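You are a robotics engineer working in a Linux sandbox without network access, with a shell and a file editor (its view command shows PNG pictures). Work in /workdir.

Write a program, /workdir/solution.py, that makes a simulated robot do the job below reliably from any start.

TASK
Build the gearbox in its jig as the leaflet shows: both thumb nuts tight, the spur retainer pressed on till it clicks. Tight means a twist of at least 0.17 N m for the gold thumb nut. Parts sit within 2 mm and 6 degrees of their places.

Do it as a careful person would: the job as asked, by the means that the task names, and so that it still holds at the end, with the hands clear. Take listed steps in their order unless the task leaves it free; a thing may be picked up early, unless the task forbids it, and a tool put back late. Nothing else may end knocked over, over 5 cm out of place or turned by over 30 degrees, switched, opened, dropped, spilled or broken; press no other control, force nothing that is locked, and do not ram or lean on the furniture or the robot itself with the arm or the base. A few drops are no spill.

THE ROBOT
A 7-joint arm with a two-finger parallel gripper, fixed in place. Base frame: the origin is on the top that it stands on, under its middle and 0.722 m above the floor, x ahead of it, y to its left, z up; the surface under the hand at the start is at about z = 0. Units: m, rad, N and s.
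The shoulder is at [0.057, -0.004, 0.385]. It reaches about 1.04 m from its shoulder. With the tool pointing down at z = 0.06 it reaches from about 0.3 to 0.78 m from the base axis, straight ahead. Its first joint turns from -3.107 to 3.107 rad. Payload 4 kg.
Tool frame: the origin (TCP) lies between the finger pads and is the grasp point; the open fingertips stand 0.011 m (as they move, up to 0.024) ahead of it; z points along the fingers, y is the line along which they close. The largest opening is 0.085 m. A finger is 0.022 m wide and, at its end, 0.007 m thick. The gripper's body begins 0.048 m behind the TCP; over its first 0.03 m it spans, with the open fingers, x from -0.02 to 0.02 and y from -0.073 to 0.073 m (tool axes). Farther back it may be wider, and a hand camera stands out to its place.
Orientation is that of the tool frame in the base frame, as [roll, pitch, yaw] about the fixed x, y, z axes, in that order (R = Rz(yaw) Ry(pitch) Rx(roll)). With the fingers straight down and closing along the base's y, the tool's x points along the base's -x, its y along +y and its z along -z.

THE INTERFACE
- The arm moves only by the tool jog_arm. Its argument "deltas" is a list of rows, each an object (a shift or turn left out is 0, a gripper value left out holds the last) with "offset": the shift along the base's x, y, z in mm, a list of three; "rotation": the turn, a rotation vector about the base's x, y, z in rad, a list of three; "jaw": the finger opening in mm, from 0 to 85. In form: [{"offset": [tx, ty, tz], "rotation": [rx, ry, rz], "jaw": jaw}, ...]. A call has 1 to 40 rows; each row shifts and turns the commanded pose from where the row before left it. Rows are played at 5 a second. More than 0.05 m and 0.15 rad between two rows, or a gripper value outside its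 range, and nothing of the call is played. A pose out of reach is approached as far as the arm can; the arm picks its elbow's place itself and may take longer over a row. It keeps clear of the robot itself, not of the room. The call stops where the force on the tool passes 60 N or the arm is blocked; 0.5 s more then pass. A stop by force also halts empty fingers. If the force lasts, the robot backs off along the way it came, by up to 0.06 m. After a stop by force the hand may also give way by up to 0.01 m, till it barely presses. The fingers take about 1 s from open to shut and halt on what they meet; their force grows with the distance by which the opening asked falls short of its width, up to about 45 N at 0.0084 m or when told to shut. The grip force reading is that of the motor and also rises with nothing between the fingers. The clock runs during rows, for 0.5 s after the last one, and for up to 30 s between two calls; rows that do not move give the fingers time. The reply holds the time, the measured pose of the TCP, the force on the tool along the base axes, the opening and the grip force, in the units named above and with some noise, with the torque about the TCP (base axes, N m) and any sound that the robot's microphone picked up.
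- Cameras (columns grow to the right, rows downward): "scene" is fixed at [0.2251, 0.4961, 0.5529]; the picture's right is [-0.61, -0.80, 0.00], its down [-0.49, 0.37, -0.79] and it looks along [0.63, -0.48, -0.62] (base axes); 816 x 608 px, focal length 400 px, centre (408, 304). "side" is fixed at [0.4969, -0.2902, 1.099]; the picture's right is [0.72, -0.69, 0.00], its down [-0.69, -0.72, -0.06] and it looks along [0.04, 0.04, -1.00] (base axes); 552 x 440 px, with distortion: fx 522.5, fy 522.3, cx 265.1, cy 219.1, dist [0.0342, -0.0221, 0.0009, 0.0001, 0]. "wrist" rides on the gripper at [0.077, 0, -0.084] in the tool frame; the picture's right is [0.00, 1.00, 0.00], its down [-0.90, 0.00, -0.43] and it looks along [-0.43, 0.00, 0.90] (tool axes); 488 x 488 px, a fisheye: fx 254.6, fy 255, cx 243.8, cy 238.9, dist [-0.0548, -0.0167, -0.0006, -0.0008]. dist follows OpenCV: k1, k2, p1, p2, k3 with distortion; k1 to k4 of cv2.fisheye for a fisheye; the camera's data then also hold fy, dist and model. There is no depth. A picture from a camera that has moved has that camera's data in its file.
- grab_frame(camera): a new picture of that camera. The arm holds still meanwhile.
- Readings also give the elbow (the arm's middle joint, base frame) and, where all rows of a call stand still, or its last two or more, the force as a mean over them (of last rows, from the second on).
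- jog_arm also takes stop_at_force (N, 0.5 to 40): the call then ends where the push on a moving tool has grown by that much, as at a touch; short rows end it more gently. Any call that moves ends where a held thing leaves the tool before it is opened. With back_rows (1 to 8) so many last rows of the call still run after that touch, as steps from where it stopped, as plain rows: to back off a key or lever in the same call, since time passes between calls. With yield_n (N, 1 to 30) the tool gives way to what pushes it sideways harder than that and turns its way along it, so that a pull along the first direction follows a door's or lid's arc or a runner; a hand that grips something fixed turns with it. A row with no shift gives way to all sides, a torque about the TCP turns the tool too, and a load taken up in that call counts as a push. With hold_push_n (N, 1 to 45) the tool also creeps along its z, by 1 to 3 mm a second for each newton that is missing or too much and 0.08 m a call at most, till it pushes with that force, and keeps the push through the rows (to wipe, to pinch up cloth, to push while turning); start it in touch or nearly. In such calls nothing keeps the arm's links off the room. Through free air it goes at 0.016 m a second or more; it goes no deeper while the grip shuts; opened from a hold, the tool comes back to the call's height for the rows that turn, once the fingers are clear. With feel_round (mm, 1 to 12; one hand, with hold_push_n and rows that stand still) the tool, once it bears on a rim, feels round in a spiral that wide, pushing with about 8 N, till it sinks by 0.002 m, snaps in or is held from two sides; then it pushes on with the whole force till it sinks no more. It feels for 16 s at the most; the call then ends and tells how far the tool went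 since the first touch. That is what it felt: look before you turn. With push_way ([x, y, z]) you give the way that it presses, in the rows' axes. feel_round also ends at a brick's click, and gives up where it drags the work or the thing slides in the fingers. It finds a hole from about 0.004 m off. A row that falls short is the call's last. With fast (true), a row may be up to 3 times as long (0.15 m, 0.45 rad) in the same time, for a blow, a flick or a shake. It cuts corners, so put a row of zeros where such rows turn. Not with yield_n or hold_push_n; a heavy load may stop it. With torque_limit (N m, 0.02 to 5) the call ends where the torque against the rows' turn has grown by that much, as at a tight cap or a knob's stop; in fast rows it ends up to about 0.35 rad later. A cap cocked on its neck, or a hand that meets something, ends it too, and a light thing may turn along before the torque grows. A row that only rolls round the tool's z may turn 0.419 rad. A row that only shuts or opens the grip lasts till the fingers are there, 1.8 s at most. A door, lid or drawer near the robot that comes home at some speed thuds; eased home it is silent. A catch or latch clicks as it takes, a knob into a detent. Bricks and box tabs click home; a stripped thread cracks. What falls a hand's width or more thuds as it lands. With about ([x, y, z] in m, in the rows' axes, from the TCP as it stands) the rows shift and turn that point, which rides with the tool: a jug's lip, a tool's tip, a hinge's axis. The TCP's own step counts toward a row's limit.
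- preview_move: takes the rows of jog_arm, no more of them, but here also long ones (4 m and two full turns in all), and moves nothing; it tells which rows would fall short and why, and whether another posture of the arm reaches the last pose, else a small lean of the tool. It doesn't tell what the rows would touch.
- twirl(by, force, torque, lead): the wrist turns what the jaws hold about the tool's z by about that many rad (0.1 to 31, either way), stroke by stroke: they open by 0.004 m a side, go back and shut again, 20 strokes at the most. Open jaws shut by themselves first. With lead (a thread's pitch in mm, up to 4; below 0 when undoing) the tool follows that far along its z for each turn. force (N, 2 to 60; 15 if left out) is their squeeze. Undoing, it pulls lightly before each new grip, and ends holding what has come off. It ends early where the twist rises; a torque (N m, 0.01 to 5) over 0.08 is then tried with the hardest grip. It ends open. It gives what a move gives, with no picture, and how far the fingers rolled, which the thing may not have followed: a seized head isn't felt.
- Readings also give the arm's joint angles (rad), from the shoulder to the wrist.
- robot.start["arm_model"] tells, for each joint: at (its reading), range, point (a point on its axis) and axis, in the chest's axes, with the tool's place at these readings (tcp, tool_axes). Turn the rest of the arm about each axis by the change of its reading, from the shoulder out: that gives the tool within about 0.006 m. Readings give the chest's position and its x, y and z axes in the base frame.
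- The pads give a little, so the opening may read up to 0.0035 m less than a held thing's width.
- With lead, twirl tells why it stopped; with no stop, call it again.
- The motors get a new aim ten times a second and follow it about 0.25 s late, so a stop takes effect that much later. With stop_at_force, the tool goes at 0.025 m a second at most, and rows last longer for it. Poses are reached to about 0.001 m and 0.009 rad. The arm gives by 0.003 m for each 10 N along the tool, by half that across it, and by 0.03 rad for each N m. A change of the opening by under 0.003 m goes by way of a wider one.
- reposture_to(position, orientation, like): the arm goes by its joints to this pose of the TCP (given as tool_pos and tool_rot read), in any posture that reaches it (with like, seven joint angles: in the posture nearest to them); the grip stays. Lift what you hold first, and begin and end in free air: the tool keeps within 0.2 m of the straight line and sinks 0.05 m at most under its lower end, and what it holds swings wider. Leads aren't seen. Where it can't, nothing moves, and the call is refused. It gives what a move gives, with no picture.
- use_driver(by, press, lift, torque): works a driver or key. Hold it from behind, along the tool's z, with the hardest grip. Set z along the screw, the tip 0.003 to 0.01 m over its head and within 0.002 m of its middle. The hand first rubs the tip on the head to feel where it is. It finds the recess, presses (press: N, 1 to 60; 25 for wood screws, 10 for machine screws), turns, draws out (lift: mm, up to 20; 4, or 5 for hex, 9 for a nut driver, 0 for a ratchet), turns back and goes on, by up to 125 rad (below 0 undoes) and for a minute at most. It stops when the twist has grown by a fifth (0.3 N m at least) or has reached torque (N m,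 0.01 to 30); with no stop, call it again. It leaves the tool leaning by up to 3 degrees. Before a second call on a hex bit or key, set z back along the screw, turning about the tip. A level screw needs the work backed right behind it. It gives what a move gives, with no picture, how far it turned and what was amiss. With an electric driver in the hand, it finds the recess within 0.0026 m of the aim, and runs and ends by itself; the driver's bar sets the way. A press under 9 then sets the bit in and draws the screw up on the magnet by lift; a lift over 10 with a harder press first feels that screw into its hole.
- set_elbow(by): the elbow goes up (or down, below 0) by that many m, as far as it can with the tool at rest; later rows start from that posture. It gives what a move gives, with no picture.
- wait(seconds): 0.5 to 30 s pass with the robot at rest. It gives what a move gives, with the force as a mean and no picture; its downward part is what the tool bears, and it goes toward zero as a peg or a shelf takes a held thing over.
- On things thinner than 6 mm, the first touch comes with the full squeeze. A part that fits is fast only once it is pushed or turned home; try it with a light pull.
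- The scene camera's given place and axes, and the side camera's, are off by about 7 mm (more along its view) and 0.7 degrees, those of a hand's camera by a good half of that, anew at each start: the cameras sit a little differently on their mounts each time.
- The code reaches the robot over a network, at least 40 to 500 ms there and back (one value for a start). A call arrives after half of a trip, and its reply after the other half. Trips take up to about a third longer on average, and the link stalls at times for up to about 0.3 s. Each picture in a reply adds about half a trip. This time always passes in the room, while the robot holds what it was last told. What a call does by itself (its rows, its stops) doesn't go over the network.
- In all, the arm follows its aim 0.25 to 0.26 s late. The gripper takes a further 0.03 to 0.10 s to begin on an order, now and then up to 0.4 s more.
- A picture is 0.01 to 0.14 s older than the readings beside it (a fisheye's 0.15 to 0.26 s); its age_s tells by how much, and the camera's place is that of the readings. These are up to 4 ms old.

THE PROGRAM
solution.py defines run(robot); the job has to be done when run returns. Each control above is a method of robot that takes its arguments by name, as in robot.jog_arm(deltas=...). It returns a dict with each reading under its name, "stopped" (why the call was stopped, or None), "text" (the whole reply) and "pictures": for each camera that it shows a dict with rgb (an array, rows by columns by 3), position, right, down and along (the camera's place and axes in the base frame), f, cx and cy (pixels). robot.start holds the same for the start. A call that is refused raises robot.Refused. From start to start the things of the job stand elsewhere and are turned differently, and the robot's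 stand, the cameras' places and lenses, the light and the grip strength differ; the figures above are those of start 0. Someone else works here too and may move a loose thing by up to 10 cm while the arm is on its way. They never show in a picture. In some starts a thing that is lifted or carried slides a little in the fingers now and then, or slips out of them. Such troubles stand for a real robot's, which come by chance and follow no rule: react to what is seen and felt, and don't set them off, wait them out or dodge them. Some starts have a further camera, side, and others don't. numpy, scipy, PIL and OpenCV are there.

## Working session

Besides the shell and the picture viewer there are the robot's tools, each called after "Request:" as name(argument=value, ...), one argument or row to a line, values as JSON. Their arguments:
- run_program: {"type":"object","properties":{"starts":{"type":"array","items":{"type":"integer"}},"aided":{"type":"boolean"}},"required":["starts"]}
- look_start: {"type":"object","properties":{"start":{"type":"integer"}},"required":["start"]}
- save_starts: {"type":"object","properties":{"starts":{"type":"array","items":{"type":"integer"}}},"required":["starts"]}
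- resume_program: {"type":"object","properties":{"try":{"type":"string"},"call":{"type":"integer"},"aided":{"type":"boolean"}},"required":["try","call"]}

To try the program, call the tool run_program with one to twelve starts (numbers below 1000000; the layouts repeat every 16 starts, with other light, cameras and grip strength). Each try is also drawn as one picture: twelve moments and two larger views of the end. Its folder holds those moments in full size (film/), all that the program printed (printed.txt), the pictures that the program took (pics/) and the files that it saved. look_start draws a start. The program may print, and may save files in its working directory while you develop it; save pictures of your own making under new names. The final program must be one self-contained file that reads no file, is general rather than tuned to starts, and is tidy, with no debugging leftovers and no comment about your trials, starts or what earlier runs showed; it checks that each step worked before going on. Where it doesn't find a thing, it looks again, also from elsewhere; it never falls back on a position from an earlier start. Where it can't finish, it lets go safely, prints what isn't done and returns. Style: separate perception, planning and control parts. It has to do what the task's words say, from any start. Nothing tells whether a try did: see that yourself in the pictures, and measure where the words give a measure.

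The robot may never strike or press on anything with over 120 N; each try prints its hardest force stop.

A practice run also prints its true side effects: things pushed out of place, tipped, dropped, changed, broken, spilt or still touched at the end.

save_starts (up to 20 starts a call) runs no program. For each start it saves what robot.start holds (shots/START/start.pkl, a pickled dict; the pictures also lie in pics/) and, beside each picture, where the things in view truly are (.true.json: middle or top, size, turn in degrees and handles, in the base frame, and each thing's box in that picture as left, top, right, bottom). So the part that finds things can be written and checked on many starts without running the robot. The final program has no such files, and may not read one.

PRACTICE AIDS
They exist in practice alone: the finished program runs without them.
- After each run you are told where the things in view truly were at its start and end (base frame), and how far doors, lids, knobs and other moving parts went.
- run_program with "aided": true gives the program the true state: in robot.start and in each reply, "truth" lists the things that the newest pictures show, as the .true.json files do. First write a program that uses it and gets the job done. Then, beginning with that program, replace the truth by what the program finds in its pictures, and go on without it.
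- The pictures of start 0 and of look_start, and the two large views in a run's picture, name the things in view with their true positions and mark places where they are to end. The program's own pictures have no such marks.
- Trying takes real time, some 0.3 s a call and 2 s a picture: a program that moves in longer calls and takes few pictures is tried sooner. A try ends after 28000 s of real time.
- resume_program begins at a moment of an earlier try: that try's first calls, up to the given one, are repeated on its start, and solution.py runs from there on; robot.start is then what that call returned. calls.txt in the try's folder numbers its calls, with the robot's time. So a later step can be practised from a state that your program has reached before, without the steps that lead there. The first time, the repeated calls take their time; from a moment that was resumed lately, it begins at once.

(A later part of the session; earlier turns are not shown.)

```bash
cd /workdir; ls; ls tmp | tail -30; wc -l src/*
```

```text
dev
pics
runs
shots
solution.py
src
start0
tmp
t57b.py
t58.py
t59.py
t6.py
t60.py
t61.py
t62.py
t63.py
t64.py
t65.py
t66.py
t67.py
t68.py
t69.py
t7.py
t70.py
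t71.py
t72.py
t73.py
t74.py
t75.py
t76.py
t8.py
t9.py
tab.py
traces.pkl
worlds.pkl
worlds2.pkl
wrist0.png
wrist1.png
   158 src/a_head.py
   213 src/b_models.py
   247 src/c_camera.py
   223 src/e_fit.py
   311 src/g_survey.py
   177 src/m_plan.py
   218 src/n_grasp.py
   132 src/p_arm.py
   220 src/r_scout.py
   249 src/t_fitter.py
    18 src/x_job.py
  2166 total
```

```bash
cd /workdir; cat src/a_head.py src/b_models.py src/c_camera.py
```

```text
"""Builds the leaflet's gearbox in its jig, guided by the hand camera and by touch.

Lengths are in millimetres, angles in radians and forces in newtons.
The file runs from models over perception, planning and control to the job itself.
"""
import itertools
from contextlib import suppress
from dataclasses import dataclass, replace
from functools import cache, cached_property, lru_cache

import cv2
import numpy as np
from scipy import ndimage
from scipy.optimize import least_squares
from scipy.spatial import ConvexHull, cKDTree
from scipy.spatial.transform import Rotation

# ======================================================================================
# Geometry
# ======================================================================================

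X, Y, UP = np.eye(3)


def wrap(angle):
    return (angle + np.pi) % (2 * np.pi) - np.pi


def norm(v):
    return np.linalg.norm(v, axis=-1)


def unit(v):
    return v / (norm(v)[..., None] + 1e-12)


def rot(vector):
    return Rotation.from_rotvec(vector).as_matrix()


def rotvec(matrix):
    return Rotation.from_matrix(matrix).as_rotvec()


def bearing_of(v):
    return np.arctan2(v[1], v[0])


def spokes(count):
    """Evenly spread level unit vectors."""
    angle = np.arange(count) * 2 * np.pi / count
    return np.c_[np.cos(angle), np.sin(angle), np.zeros(count)]


class Pose:
    """A rigid frame; `a @ b` chains frames and `a(points)` maps points out of it."""

    def __init__(self, p=(0, 0, 0), R=np.eye(3)):
        self.p, self.R = np.array(p, float), np.array(R, float)

    def __matmul__(self, other):
        return Pose(self(other.p), self.R @ other.R)

    def __call__(self, points):
        return np.asarray(points, float) @ self.R.T + self.p

    def local(self, points):
        return (np.asarray(points, float) - self.p) @ self.R

    def inverse(self):
        return Pose(-self.p @ self.R, self.R.T)

    def shifted(self, offset):
        return Pose(self.p + offset, self.R)

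    def turned(self, vector, about):
        turn = rot(vector)
        return Pose(about + turn @ (self.p - about), turn @ self.R)

    def angle_to(self, other):
        return np.arccos(np.clip(((self.R * other.R).sum() - 1) / 2, -1, 1))

    def is_near(self, other, distance, angle):
        return norm(self.p - other.p) < distance and self.angle_to(other) < angle

    @property
    def yaw(self):
        return bearing_of(self.R[:, 0])

    @property
    def axis(self):
        return self.R[:, 2]

    @property
    def tilt(self):
        return np.arccos(np.clip(self.R[2, 2], -1, 1))


def level_pose(x, y, z, yaw=0.0):
    return Pose((x, y, z), rot(yaw * UP))


def attitude(heading, lean=0.0):
    """Tool axes: camera side toward `heading`, fingers swung from the vertical toward it by `lean`."""
    return rot(heading * UP) @ np.diag([1.0, -1.0, -1.0]) @ rot(lean * Y)


def along_polygon(corners, spacing):
    """Evenly spaced points of a counter-clockwise polygon, and its outward normals there."""
    sides = np.roll(corners, -1, 0) - corners
    starts = np.r_[0, np.cumsum(norm(sides))]
    at = np.arange(spacing / 2, starts[-1], spacing)
    side = np.searchsorted(starts, at) - 1
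    way = unit(sides)[side]
    return corners[side] + way * (at - starts[side])[:, None], np.c_[way[:, 1], -way[:, 0]]


def polygon_distance(points, corners):
    """Signed distance of points from a convex counter-clockwise polygon."""
    way = unit(np.roll(corners, -1, 0) - corners)
    outward = np.c_[way[:, 1], -way[:, 0]]
    return (points[..., :2] @ outward.T - (corners * outward).sum(1)).max(-1)


def rectangle(length, width):
    return np.array([[1, -1], [1, 1], [-1, 1], [-1, -1]]) * [length / 2, width / 2]


def at_height(points, z):
    return np.concatenate([points[..., :2], np.full(points.shape[:-1] + (1,), float(z))], -1)


def joined(clouds):
    return np.concatenate([np.zeros((0, 3)), *clouds])


def distances(points, cloud):
    """From each point to the nearest one of a cloud."""
    return cKDTree(cloud).query(points)[0]


def prism_points(corners, low, high, spacing):
    """Points on the top and the sides of an upright prism."""
    grid = np.stack(np.meshgrid(*map(np.arange, corners.min(0), corners.max(0), (spacing, spacing))), -1)
    rim = np.r_[along_polygon(corners, spacing)[0], corners]
    return np.concatenate([at_height(grid[polygon_distance(grid, corners) < 0], high)]
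                          + [at_height(rim, z) for z in np.arange(high, low, -spacing)])


def cylinder_points(radius, low, high, spacing):
    """Points all over an upright cylinder."""
    def ring(r, z):
        return spokes(int(2 * np.pi * r / spacing) + 3) * r + z * UP
    levels = np.linspace(low, high, int((high - low) / spacing) + 2)
    return np.concatenate([ring(radius, z) for z in levels]
                          + [ring(r, z) for r in np.arange(radius - spacing, 0, -spacing) for z in (low, high)])


# ======================================================================================
# Models: the kit and the robot
# ======================================================================================

HALF_OUTLINE = np.array([[85.5, 1.9], [84.4, 5.2], [81.2, 7.9], [42.3, 28.0], [33.1, 29.5],
                         [-42.7, 17.0], [-78.1, 8.9], [-82.6, 7.2], [-85.4, 2.7]])
OUTLINE = np.r_[HALF_OUTLINE, HALF_OUTLINE[::-1] * [1, -1]]   # of case, cover and the line on the jig
JIG_PLATE, JIG_HEIGHT = rectangle(222, 94), 12.0
JIG_PINS = [(x, y * side, 0) for x, y in ((-91, 0), (-58, 17), (62, 24), (91, 0)) for side in (-1, 1)]
JIG_CLOUD = joined([prism_points(JIG_PLATE, -JIG_HEIGHT, 0, 4.5), *(cylinder_points(4, 0, 8, 4) + p for p in JIG_PINS)])
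RACK_PLATE, RACK_HEIGHT, RACK_BOSSES = rectangle(175, 58), 5.0, (-62, 0, 62)
SHAFT_X, IDLER_X, DIFF_X, STUD_X = -34.0, -7.0, 33.0, 77.0     # stations along the case
CASE_TOP, BOSS_TOP, STUD_TOP, COVER_HEIGHT = 9.0, 17.0, 51.0, 27.0


@dataclass(frozen=True)
class Body:
    """An upright cylinder in a part's frame or, with no radius, the OUTLINE prism.

    `cue` tells how its inside differs from its outside in a picture: a colour ("-" before it where
    the colour is outside), "dark", "light" or just "edge". `rings` are (radius, cue) on its end faces.
    """
    radius: float
    low: float
    high: float
    cue: str
    rings: tuple = ()
    x: float = 0.0
    teeth: float = 0.0          # how far they stand out of the radius
    hollow: bool = False
    weight: float = 1.0         # of its edges in a fit

    @cached_property
    def rim(self):
        """Points round the body at z = 0, and the outward normals there."""
        if not self.radius:
            return tuple(at_height(flat, 0) for flat in along_polygon(OUTLINE, 4.0))
        outward = spokes(int(max(16, 2.4 * self.radius)))
        return outward * self.radius + self.x * X, outward

    def hides(self, points, eye):
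        """Which points lie behind the body, seen from `eye`."""
        rim, outward = self.rim
        normals = np.r_[outward[::2], [UP, -UP]]
        limits = np.r_[(rim * outward).sum(1)[::2] - 0.03 * self.radius, self.high, -self.low] - 0.2
        closing = (eye - points) @ normals.T + 1e-9
        crossing = (limits - points @ normals.T) / closing
        return np.where(closing < 0, crossing, 0).max(1) < np.where(closing > 0, crossing, 1).min(1)


@dataclass(frozen=True)
class Hold:
    """A place for the fingers: two upright lines on a part, `width` apart, from `low` to `high`."""
    width: float
    low: float = 0.0
    high: float = 0.0
    tips: tuple = ()            # heights for the fingertips over the part's foot, the best first
    x: float = 0.0
    sides: int = 1              # from how many sides a part that isn't round can be taken here
    firm: float = 8.0           # the length of contact at which the part can't swing between the pads
    loose: bool = False         # a pinch across the part as it lies, which may turn it

    @property
    def opening(self):
        return self.width + (6 if self.loose else 10)


@dataclass(frozen=True, eq=False)
class Kind:
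    """A kind of part. Its frame has the origin under its middle and z up, as it is built in."""
    name: str
    colour: str
    bodies: tuple
    holds: tuple
    reversible: bool = False    # the same either way up
    rests: tuple = (np.pi / 2,)     # the tilts at which it can lie once it has fallen over

    @cached_property
    def height(self):
        return max(body.high for body in self.bodies)

    @cached_property
    def is_round(self):
        return all(body.radius for body in self.bodies)

    @cached_property
    def widest(self):
        return max(self.bodies, key=lambda body: body.radius or np.inf)

    @cached_property
    def radius(self):
        return self.widest.radius + self.widest.teeth or OUTLINE.max()

    @cached_property
    def middle(self):
        return (self.widest.low + self.widest.high) / 2 * UP

    @cached_property
    def cloud(self):
        return np.concatenate([cylinder_points(b.radius + b.teeth, b.low, b.high, 3.5) + b.x * X if b.radius
                               else prism_points(OUTLINE, -0.1, b.high, 4.5) for b in self.bodies])


CASE = Kind("gearbox case", "", (
    Body(0, 0, CASE_TOP, "edge"),
    Body(14.1, CASE_TOP, 12.8, "light", ((11.6, "dark"),), SHAFT_X),
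    Body(17.1, CASE_TOP, 12.8, "light", ((14.6, "dark"),), DIFF_X),
    Body(8, CASE_TOP, BOSS_TOP, "light", ((4.0, "dark"),), IDLER_X),
    *(Body(3, CASE_TOP, STUD_TOP, "edge", (), x) for x in (-STUD_X, STUD_X))),
    (Hold(16, CASE_TOP, BOSS_TOP, (10.2,), IDLER_X, 24), Hold(59, 0, CASE_TOP, (1.5,), 31, 2)))
COVER = Kind("gearbox cover", "blue", (
    Body(0, 0, COVER_HEIGHT, "blue"),
    Body(14.2, COVER_HEIGHT, 31, "edge", (), SHAFT_X, hollow=True),
    Body(17.2, COVER_HEIGHT, 31, "edge", (), DIFF_X, hollow=True),
    *(Body(radius, COVER_HEIGHT, COVER_HEIGHT, "dark", (), x)
      for x, radius in ((-STUD_X, 3), (SHAFT_X, 5.4), (DIFF_X, 7.3), (STUD_X, 3)))),
    (Hold(59, 0, COVER_HEIGHT, (2, 5, 10, 14), 31, 2, 25),))
BLUE_BEARING = Kind("large blue bearing", "cyan", (
    Body(14, 0, 8, "edge", ((11.8, "cyan"), (8.0, "-cyan"), (6.4, "dark"))),), (Hold(28, 0, 8, (3.0, 1.5)),), True)
RED_BEARING = Kind("small red bearing", "red", (
    Body(11, 0, 8, "edge", ((9.1, "red"), (5.7, "-red"), (3.9, "dark"))),), (Hold(22, 0, 8, (3.0, 1.5)),), True)
PIN = Kind("idler pin", "", (Body(3.8, 0.6, 21.4, "edge"),), (Hold(8, 0, 22, (9.5, 14, 1.5)),), True)
IDLER = Kind("idler gear", "", (
    Body(15.6, 0, 12, "light", ((3.7, "dark"),), teeth=0.9),), (Hold(31, 0, 12, (2, 7)),), True)
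DIFF = Kind("differential gear", "black", (
    Body(6, 0, 8, "edge"), Body(23.2, 8, 20, "edge", teeth=1.0), Body(23.2, 8, 20, "black", teeth=1.0, weight=0.3),
    Body(6, 20, 41.2, "edge"), Body(5.2, 42, 42, "edge", weight=4.0)),
    (Hold(12, 20, 42, (24,)), Hold(47, 8, 20, (6,))), rests=(2.23, 0.425))
SHAFT = Kind("top shaft", "black", (
    Body(4, 0, 8, "edge"), Body(10.6, 8, 20, "edge", teeth=0.8), Body(10.6, 8, 20, "black", teeth=0.8, weight=0.3),
    Body(3.9, 20, 61.6, "edge")),
    (Hold(8, 20, 62, (35, 24, 48)),), rests=(1.73,))
NUT = Kind("gold thumb nut", "gold", (
    Body(7.6, 0, 2.4, "gold", ((2.9, "dark"),)), Body(10.4, 2.4, 12, "gold", ((2.9, "dark"),), teeth=0.5)),
    (Hold(22, 2.4, 12, (3,)),), rests=(np.pi / 2, np.pi))
SLIPPER = Kind("slipper plate", "orange", (
    Body(18.7, 0, 8, "orange", ((3.7, "dark"),)),), (Hold(38, 0, 8, (1.5,)),), True)
SPUR = Kind("yellow spur gear", "yellow", (
    Body(27, 0, 8, "yellow", ((3.7, "dark"),), teeth=0.9),), (Hold(53, 0, 8, (1.5,)),), True)
RETAINER = Kind("spur retainer", "purple", (
    Body(4, 0, 0, "dark"), Body(7.7, 0, 14, "purple", teeth=0.5)), (Hold(16.5, 0, 14, (3,)),), rests=(np.pi / 2, np.pi))
RACK_BOSS = Kind("boss of the rack", "", (Body(10.4, RACK_HEIGHT, 13, "edge", ((4.5, "dark"),)),), ())


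@dataclass(frozen=True, eq=False)
class Step:
    """A part's place: its station along the case and the height of its foot over the jig."""
    kind: Kind
    x: float
    z: float
    entry: float                # how far over its place it first meets other parts
    guided: float               # how far over its place it can be let go without falling off
    proud: float = 0.0          # how far over its place it rests until it is fastened


STEPS = (Step(CASE, 0, 0, 9, 5.5),
         Step(BLUE_BEARING, DIFF_X, 9, 4, 5.5), Step(RED_BEARING, SHAFT_X, 9, 4, 5.5),
         Step(PIN, IDLER_X, 9, 8, 5), Step(IDLER, IDLER_X, 17, 14, 10),
         Step(DIFF, DIFF_X, 9, 12, 5), Step(SHAFT, SHAFT_X, 9, 12, 5),
         Step(COVER, 0, 9, 62, 37),
         Step(NUT, STUD_X, 36, 15, 11, 6), Step(NUT, -STUD_X, 36, 15, 11, 6),
         Step(BLUE_BEARING, DIFF_X, 36, 15, 10), Step(RED_BEARING, SHAFT_X, 36, 35, 30),
         Step(SLIPPER, SHAFT_X, 44, 27, 22), Step(SPUR, SHAFT_X, 52, 19, 14),
         Step(RETAINER, SHAFT_X, 60, 11, 8, 4))


@lru_cache
def assembly(count, station=None):
    """The gearbox after so many steps, or just the round parts on one of its stations, as one part."""
    steps = [step for step in STEPS[:count] if station is None or step.kind.is_round and step.x == station]
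    return Kind("gearbox", "", tuple(replace(body, x=body.x + step.x, low=body.low + step.z, high=body.high + step.z)
                                     for step in steps for body in step.kind.bodies), ())


LEAFLET_WIDTH = 422.0
CEILING = 280.0                                                # nothing on the table stands taller
BACK_WALL = np.mgrid[-1000:1000:30, 410:411, 0:750:30].reshape(3, -1).T     # behind the leaflets, in the jig's frame
SHOULDER = np.array([60.0, 0.0, 385.0])
UPPER_ARM, FOREARM, HAND = 421.0, 314.5, 310.0
OPEN, PAD_HALF_WIDTH = 85.0, 11.0
NOMINAL_MOUNT = Pose((77, 0, -84), rot(-0.445 * Y) @ rot(np.pi / 2 * UP))
ROBOT_STAND = joined([prism_points(rectangle(220, 345) + [17, 45], 65, 102, 12), cylinder_points(108, 0, 65, 15),
                      cylinder_points(50, 100, 400, 15) + at_height(SHOULDER, 0),
                      cylinder_points(30, 100, 400, 15) + [-55, 170, 0]])
ROBOT_MARGIN = joined([cylinder_points(140, 200, 750, 30) + at_height(SHOULDER, 0),     # where the arm won't go
                       cylinder_points(90, 100, 750, 30) + [-55, 170, 0]])


def tip_reach(opening):
    """How far the fingertips stand ahead of the TCP."""
    return np.interp(opening, [0, 10, 20, 30, 40, 50, 60, 70, 85],
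                     [24.0, 24.4, 24.2, 23.5, 22.4, 20.8, 18.9, 16.2, 10.9])


@lru_cache
def hand_boxes(opening, closing_to=None):
    """The hand as boxes (low corner, high corner) in the tool frame, from the fingertips back."""
    inner = opening if closing_to is None else closing_to
    gap, half, tip, heel = inner / 2, opening / 2, tip_reach(inner), -70 - 0.28 * opening
    links = zip(np.linspace(half + 31, min(61 + half / 4, 67), 4)[1:], np.linspace(tip - 53, heel + 5, 4))
    finger = np.array([[[-11, gap, tip - 9], [11, half + 7.5, tip]],
                       [[-11, gap, tip - 42], [11, half + 14, tip - 7]],
                       [[-19, gap, heel], [19, half + 31, tip - 41]],
                       *([[-14, gap, heel], [14, y, z]] for y, z in links)])
    body = [[[-20, -46, -100], [20, 46, -50]], [[-39, -39, -240], [39, 39, -95]],
            [[-57, -22, -132], [-35, 22, -81]], [[35, -17, -130], [108, 17, -78]],
            [[35, -47, -177], [82, 47, -133]], [[-55, -55, -360], [55, 55, -240]]]
    return np.r_[np.stack([finger, np.sort(finger * [1, -1, 1], axis=1)], 1).reshape(-1, 2, 3), body]


HAND_CLEARANCES = np.r_[[1.5] * 12, [6.0] * 6]                  # for each of these boxes


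# ======================================================================================
# Perception: pictures and the camera's calibration
# ======================================================================================

# For each colour: its hue and the spread of it in degrees, and the least saturation that counts.
HUES = {"red": (4, 20, 0.08), "orange": (27.5, 12, 0.15), "gold": (43, 18, 0.15), "yellow": (54, 12, 0.17),
        "cyan": (193, 22, 0.08), "blue": (218, 18, 0.2), "purple": (272, 32, 0.1)}


def sample(image, pixels):
    """Bilinear look-up at pixel positions of any shape."""
    flat = pixels.reshape(-1, 2).astype(np.float32)
    grid = np.r_[flat, np.zeros((-len(flat) % 1024 or 1024, 2), np.float32)].reshape(-1, 1024, 2)
    values = cv2.remap(image, grid, None, cv2.INTER_LINEAR, borderMode=cv2.BORDER_REPLICATE)
    return values.reshape((-1,) + image.shape[2:])[:len(flat)].reshape(pixels.shape[:-1] + image.shape[2:])


def blur(image, sigma):
    return cv2.GaussianBlur(image, (0, 0), sigma)


def ramp(value, zero, one):
    return np.clip((value - zero) / (one - zero), 0, 1)


def likeness(image, colour):
    """How much each pixel of a white-balanced picture has a colour, from 0 to 1."""
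    hue, saturation, value = cv2.split(cv2.cvtColor(image, cv2.COLOR_RGB2HSV))
    saturation = saturation * value / (value + 0.08)
    if colour == "black":
        return ramp(value, 0.62, 0.25) * ramp(saturation, 0.45, 0.25)
    middle, spread, least = HUES[colour]
    return ramp(abs((hue - middle + 180) % 360 - 180), spread, spread / 2) * ramp(saturation, least, least + 0.45)


class Camera:
    """The hand's fisheye camera and its place on the tool."""

    def __init__(self, picture):
        self.focal = np.array([picture["f"], picture["fy"]])
        self.centre = np.array([picture["cx"], picture["cy"]])
        self.poly = np.r_[np.asarray(picture["dist"])[::-1], 1.0]
        self.mount = NOMINAL_MOUNT
        rows, columns = picture["rgb"].shape[:2]
        self.pixel_rays = self.rays(np.stack(np.meshgrid(np.arange(columns), np.arange(rows)), -1))
        self.masks = {}

    def remount(self, mount):
        self.mount, self.masks = mount, {}

    def project(self, points):
        off_axis = np.hypot(points[..., 0], points[..., 1]) + 1e-9
        angle = np.minimum(np.arctan2(off_axis, points[..., 2]), 1.45)
        scale = angle * np.polyval(self.poly, angle * angle) / off_axis
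        return self.centre + self.focal * points[..., :2] * scale[..., None]

    def rays(self, pixels):
        flat = (pixels - self.centre) / self.focal
        angle = bent = norm(flat) + 1e-9
        for _ in range(8):
            angle = np.minimum(bent / np.polyval(self.poly, angle * angle), 1.5)
        return np.concatenate([flat * (np.sin(angle) / bent)[..., None], np.cos(angle)[..., None]], -1)

    def behind_hand(self, points, opening, margin=0.0):
        """Which points (tool frame) the fingers or the palm hide."""
        eye = self.mount.p
        step = 1 / (points - eye + 1e-9)
        hidden = np.zeros(points.shape[:-1], bool)
        for low, high in hand_boxes(opening)[:-4]:
            a, b = (low - margin - eye) * step, (high + margin - eye) * step
            enter, leave = np.minimum(a, b).max(-1), np.maximum(a, b).min(-1)
            hidden |= (enter < leave) & (enter < 1) & (leave > 0)
        return hidden

    def clear_pixels(self, opening):
        """1 where a picture shows the room, 0 on the hand, outside the lens and along the frame."""
        key = round(opening)
        if key not in self.masks:
            hand = self.behind_hand(self.mount(self.pixel_rays * 1000), opening, 2.0)
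            self.masks[key] = np.pad(np.float32((self.pixel_rays[..., 2] > np.cos(1.08)) & ~hand)[1:-1, 1:-1], 1)
        return self.masks[key]


class View:
    """One picture with the tool pose at which it was taken."""

    def __init__(self, camera, rgb, tool, opening):
        self.camera, self.rgb, self.tool, self.opening = camera, rgb, tool, opening

    @property
    def pose(self):
        return self.tool @ self.camera.mount

    @property
    def clear(self):
        return self.camera.clear_pixels(self.opening)

    @cached_property
    def shade(self):
        """Logarithm of the brightness."""
        return np.log(self.rgb.mean(2, dtype=np.float32) + 20)

    @property
    def balanced(self):
        """The picture scaled so that the table is a neutral 1."""
        pixels = self.rgb[::4, ::4][self.clear[::4, ::4] > 0]
        light = pixels[(pixels.min(1) >= np.median(pixels.min(1)))]
        unclipped = light[light.max(1) < 250]
        return self.rgb / np.median(unclipped if len(unclipped) > 100 else light, 0).astype(np.float32)

    @lru_cache(maxsize=16)
    def layer(self, colour):
        """The picture's likeness to a colour or, given none, its brightness without soft shadows."""
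        if colour:
            return blur(likeness(self.balanced, colour), 0.6)
        return 1.6 * (blur(self.shade, 0.6) - 0.85 * blur(self.shade, 2.5))

    def project(self, points):
        return self.camera.project(self.pose.local(points))

    def sees(self, points):
        return sample(self.clear, self.project(points)) > 0.99

    def on_level(self, pixels, z):
        """Where the rays of these pixels meet the level z."""
        pose = self.pose
        rays = self.camera.rays(pixels) @ pose.R.T
        return pose.p + rays * ((z - pose.p[2]) / np.minimum(rays[..., 2], -1e-3))[..., None]


class Chart:
    """A square grid of cells over the table."""

    def __init__(self, centre, half, cell):
        self.cell = cell
        ticks = np.arange(-half, half + cell / 2, cell)
        self.xy = np.stack(np.meshgrid(ticks, ticks), -1) + centre[:2]

    def pixels(self, view, z):
        return view.project(at_height(self.xy, z))

    def slopes(self, view, z):
        """The view's edges on the level z, as vectors toward the light side with lengths up to 1."""
        pixels = self.pixels(view, z)
        shade = blur(sample(blur(view.shade, 0.7), pixels), 0.8)
        slope = np.stack(np.gradient(shade)[::-1], -1)
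        clear = cv2.erode(sample(view.clear, pixels), np.ones((5, 5))) > 0.99
        return slope / (norm(slope)[..., None] + 0.04) * clear[..., None]

    def marks(self, points):
        """1 on the cells that the points fall into."""
        edges = [np.r_[ticks, ticks[-1] + self.cell] - self.cell / 2 for ticks in (self.xy[:, 0, 1], self.xy[0, :, 0])]
        return np.float32(np.histogram2d(points[:, 1], points[:, 0], edges)[0] > 0)

    def match(self, field, corners, yaws):
        """For each cell, the best score and yaw of a polygon: along marks, or darker than the table on slopes."""
        points, normals = along_polygon(corners, self.cell)
        half = int(norm(points).max() / self.cell) + 2
        layers = cv2.split(blur(np.float32(field), 1.0))
        best, best_yaw = np.full(field.shape[:2], -np.inf), np.zeros(field.shape[:2])
        for yaw in yaws:
            turn = rot(yaw * UP)[:2, :2]
            column, row = (np.round(points @ turn.T / self.cell).astype(int) + half).T
            kernel = np.zeros((2 * half + 1, 2 * half + 1, len(layers)), np.float32)
            np.add.at(kernel, (row, column), (normals @ turn.T if len(layers) > 1 else 1) / len(points))
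            score = sum(cv2.filter2D(layer, -1, kernel[..., index], borderType=cv2.BORDER_CONSTANT)
                        for index, layer in enumerate(layers))
            best_yaw[score > best], best = yaw, np.maximum(best, score)
        return best, best_yaw

    def peaks(self, score, yaws=None, z=0.0, count=1, apart=20.0):
        """Level poses at the highest peaks of a score."""
        row, column = np.nonzero((score == ndimage.maximum_filter(score, int(2 * apart / self.cell))) & (score > 0))
        order = np.argsort(-score[row, column])[:count]
        return [level_pose(*self.xy[cell], z, 0.0 if yaws is None else yaws[cell])
                for cell in zip(row[order], column[order])]


def thin_light_lines(view):
    """Sub-pixel points on the middles of thin light lines."""
    gx, gy, xx, xy, yy = (ndimage.gaussian_filter(view.shade, 1.0, order=order, truncate=6)
                          for order in ((0, 1), (1, 0), (0, 2), (1, 1), (2, 0)))
    bend = (xx + yy) / 2 - np.hypot((xx - yy) / 2, xy)
    angle = 0.5 * np.arctan2(2 * xy, xx - yy) + np.pi / 2
    across = np.stack([np.cos(angle), np.sin(angle)], -1)
    step = -across * ((gx * across[..., 0] + gy * across[..., 1]) / np.minimum(bend, -1e-9))[..., None]
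    row, column = np.nonzero((bend < -0.02) & (abs(step).max(-1) <= 0.55) & (view.clear > 0))
    return np.c_[column, row] + step[row, column]


def trace_outline(view, pixels, jig):
    """Follows the white outline near a guess of the jig: the share of it seen, its pixels, a better guess."""
    points = jig.local(view.on_level(pixels, JIG_HEIGHT))
    near = abs(polygon_distance(points, OUTLINE)) < 14
    pixels, points = pixels[near], points[near]

    def moved(x, chosen):
        return level_pose(x[0], x[1], 0, x[2] / 80).local(chosen) * (1 + x[3] / 80)

    x = np.zeros(4)
    for gate in (9.0, 5.0, 2.5, 1.2):
        close = abs(polygon_distance(moved(x, points), OUTLINE)) < gate
        if close.sum() < 40:
            return 0.0, pixels[:0], jig
        x = least_squares(lambda x: polygon_distance(moved(x, points[close]), OUTLINE), x,
                          loss="cauchy", f_scale=gate / 3).x
    close = abs(polygon_distance(moved(x, points), OUTLINE)) < 0.7
    gaps = cKDTree(moved(x, points[close])[:, :2]).query(along_polygon(OUTLINE, 3.0)[0])[0]
    return np.mean(gaps < 2.0), pixels[close], jig @ level_pose(x[0], x[1], 0, x[2] / 80)


def spot_jig(view, guess=None):
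    """Looks for the jig's plate and then for the outline on it; gives what trace_outline gives."""
    guesses, turns = [guess], np.radians([-3, 0, 3])
    if guess is None:
        chart = Chart(view.pose.p, 560, 3.0)
        plates = chart.match(chart.slopes(view, JIG_HEIGHT), JIG_PLATE, np.radians(np.arange(0, 180, 4)))
        guesses, turns = chart.peaks(*plates, count=3, apart=60), np.radians(np.r_[-12:13:3, 168:193:3])
    pixels = thin_light_lines(view)
    traces = [(0.0, pixels[:0], guess)]
    for rough in guesses:
        chart = Chart(rough.p, 150, 2.0)
        lines = chart.match(chart.marks(view.on_level(pixels, JIG_HEIGHT)), OUTLINE, rough.yaw + turns)
        traces += [trace_outline(view, pixels, pose) for pose in chart.peaks(*lines, JIG_HEIGHT, 2, 8)]
    return max(traces, key=lambda trace: trace[0])


def calibrate(camera, traces, jig):
    """Fits the camera's mount and the jig's pose to outlines (view, pixels); also gives the misfit."""
    rays = [(view.tool, camera.rays(pixels[::2])) for view, pixels in traces]

    def unpack(x):
        return NOMINAL_MOUNT @ Pose(x[:3], rot(x[3:6] / 500)), jig @ level_pose(x[6], x[7], 0, x[8] / 100)

    def misfits(x):
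        mount, plate = unpack(x)
        errors = []
        for tool, ray in rays:
            eye = plate.inverse() @ tool @ mount
            way = ray @ eye.R.T
            errors.append(polygon_distance(eye.p - way * (eye.p[2] / way[:, 2:]), OUTLINE) * 150 / eye.p[2])
        return np.concatenate(errors + [0.15 * x[:6]])

    fit = least_squares(misfits, least_squares(misfits, np.zeros(9)).x, loss="soft_l1", f_scale=0.3, max_nfev=20)
    return (*unpack(fit.x), np.median(abs(fit.fun)))
```

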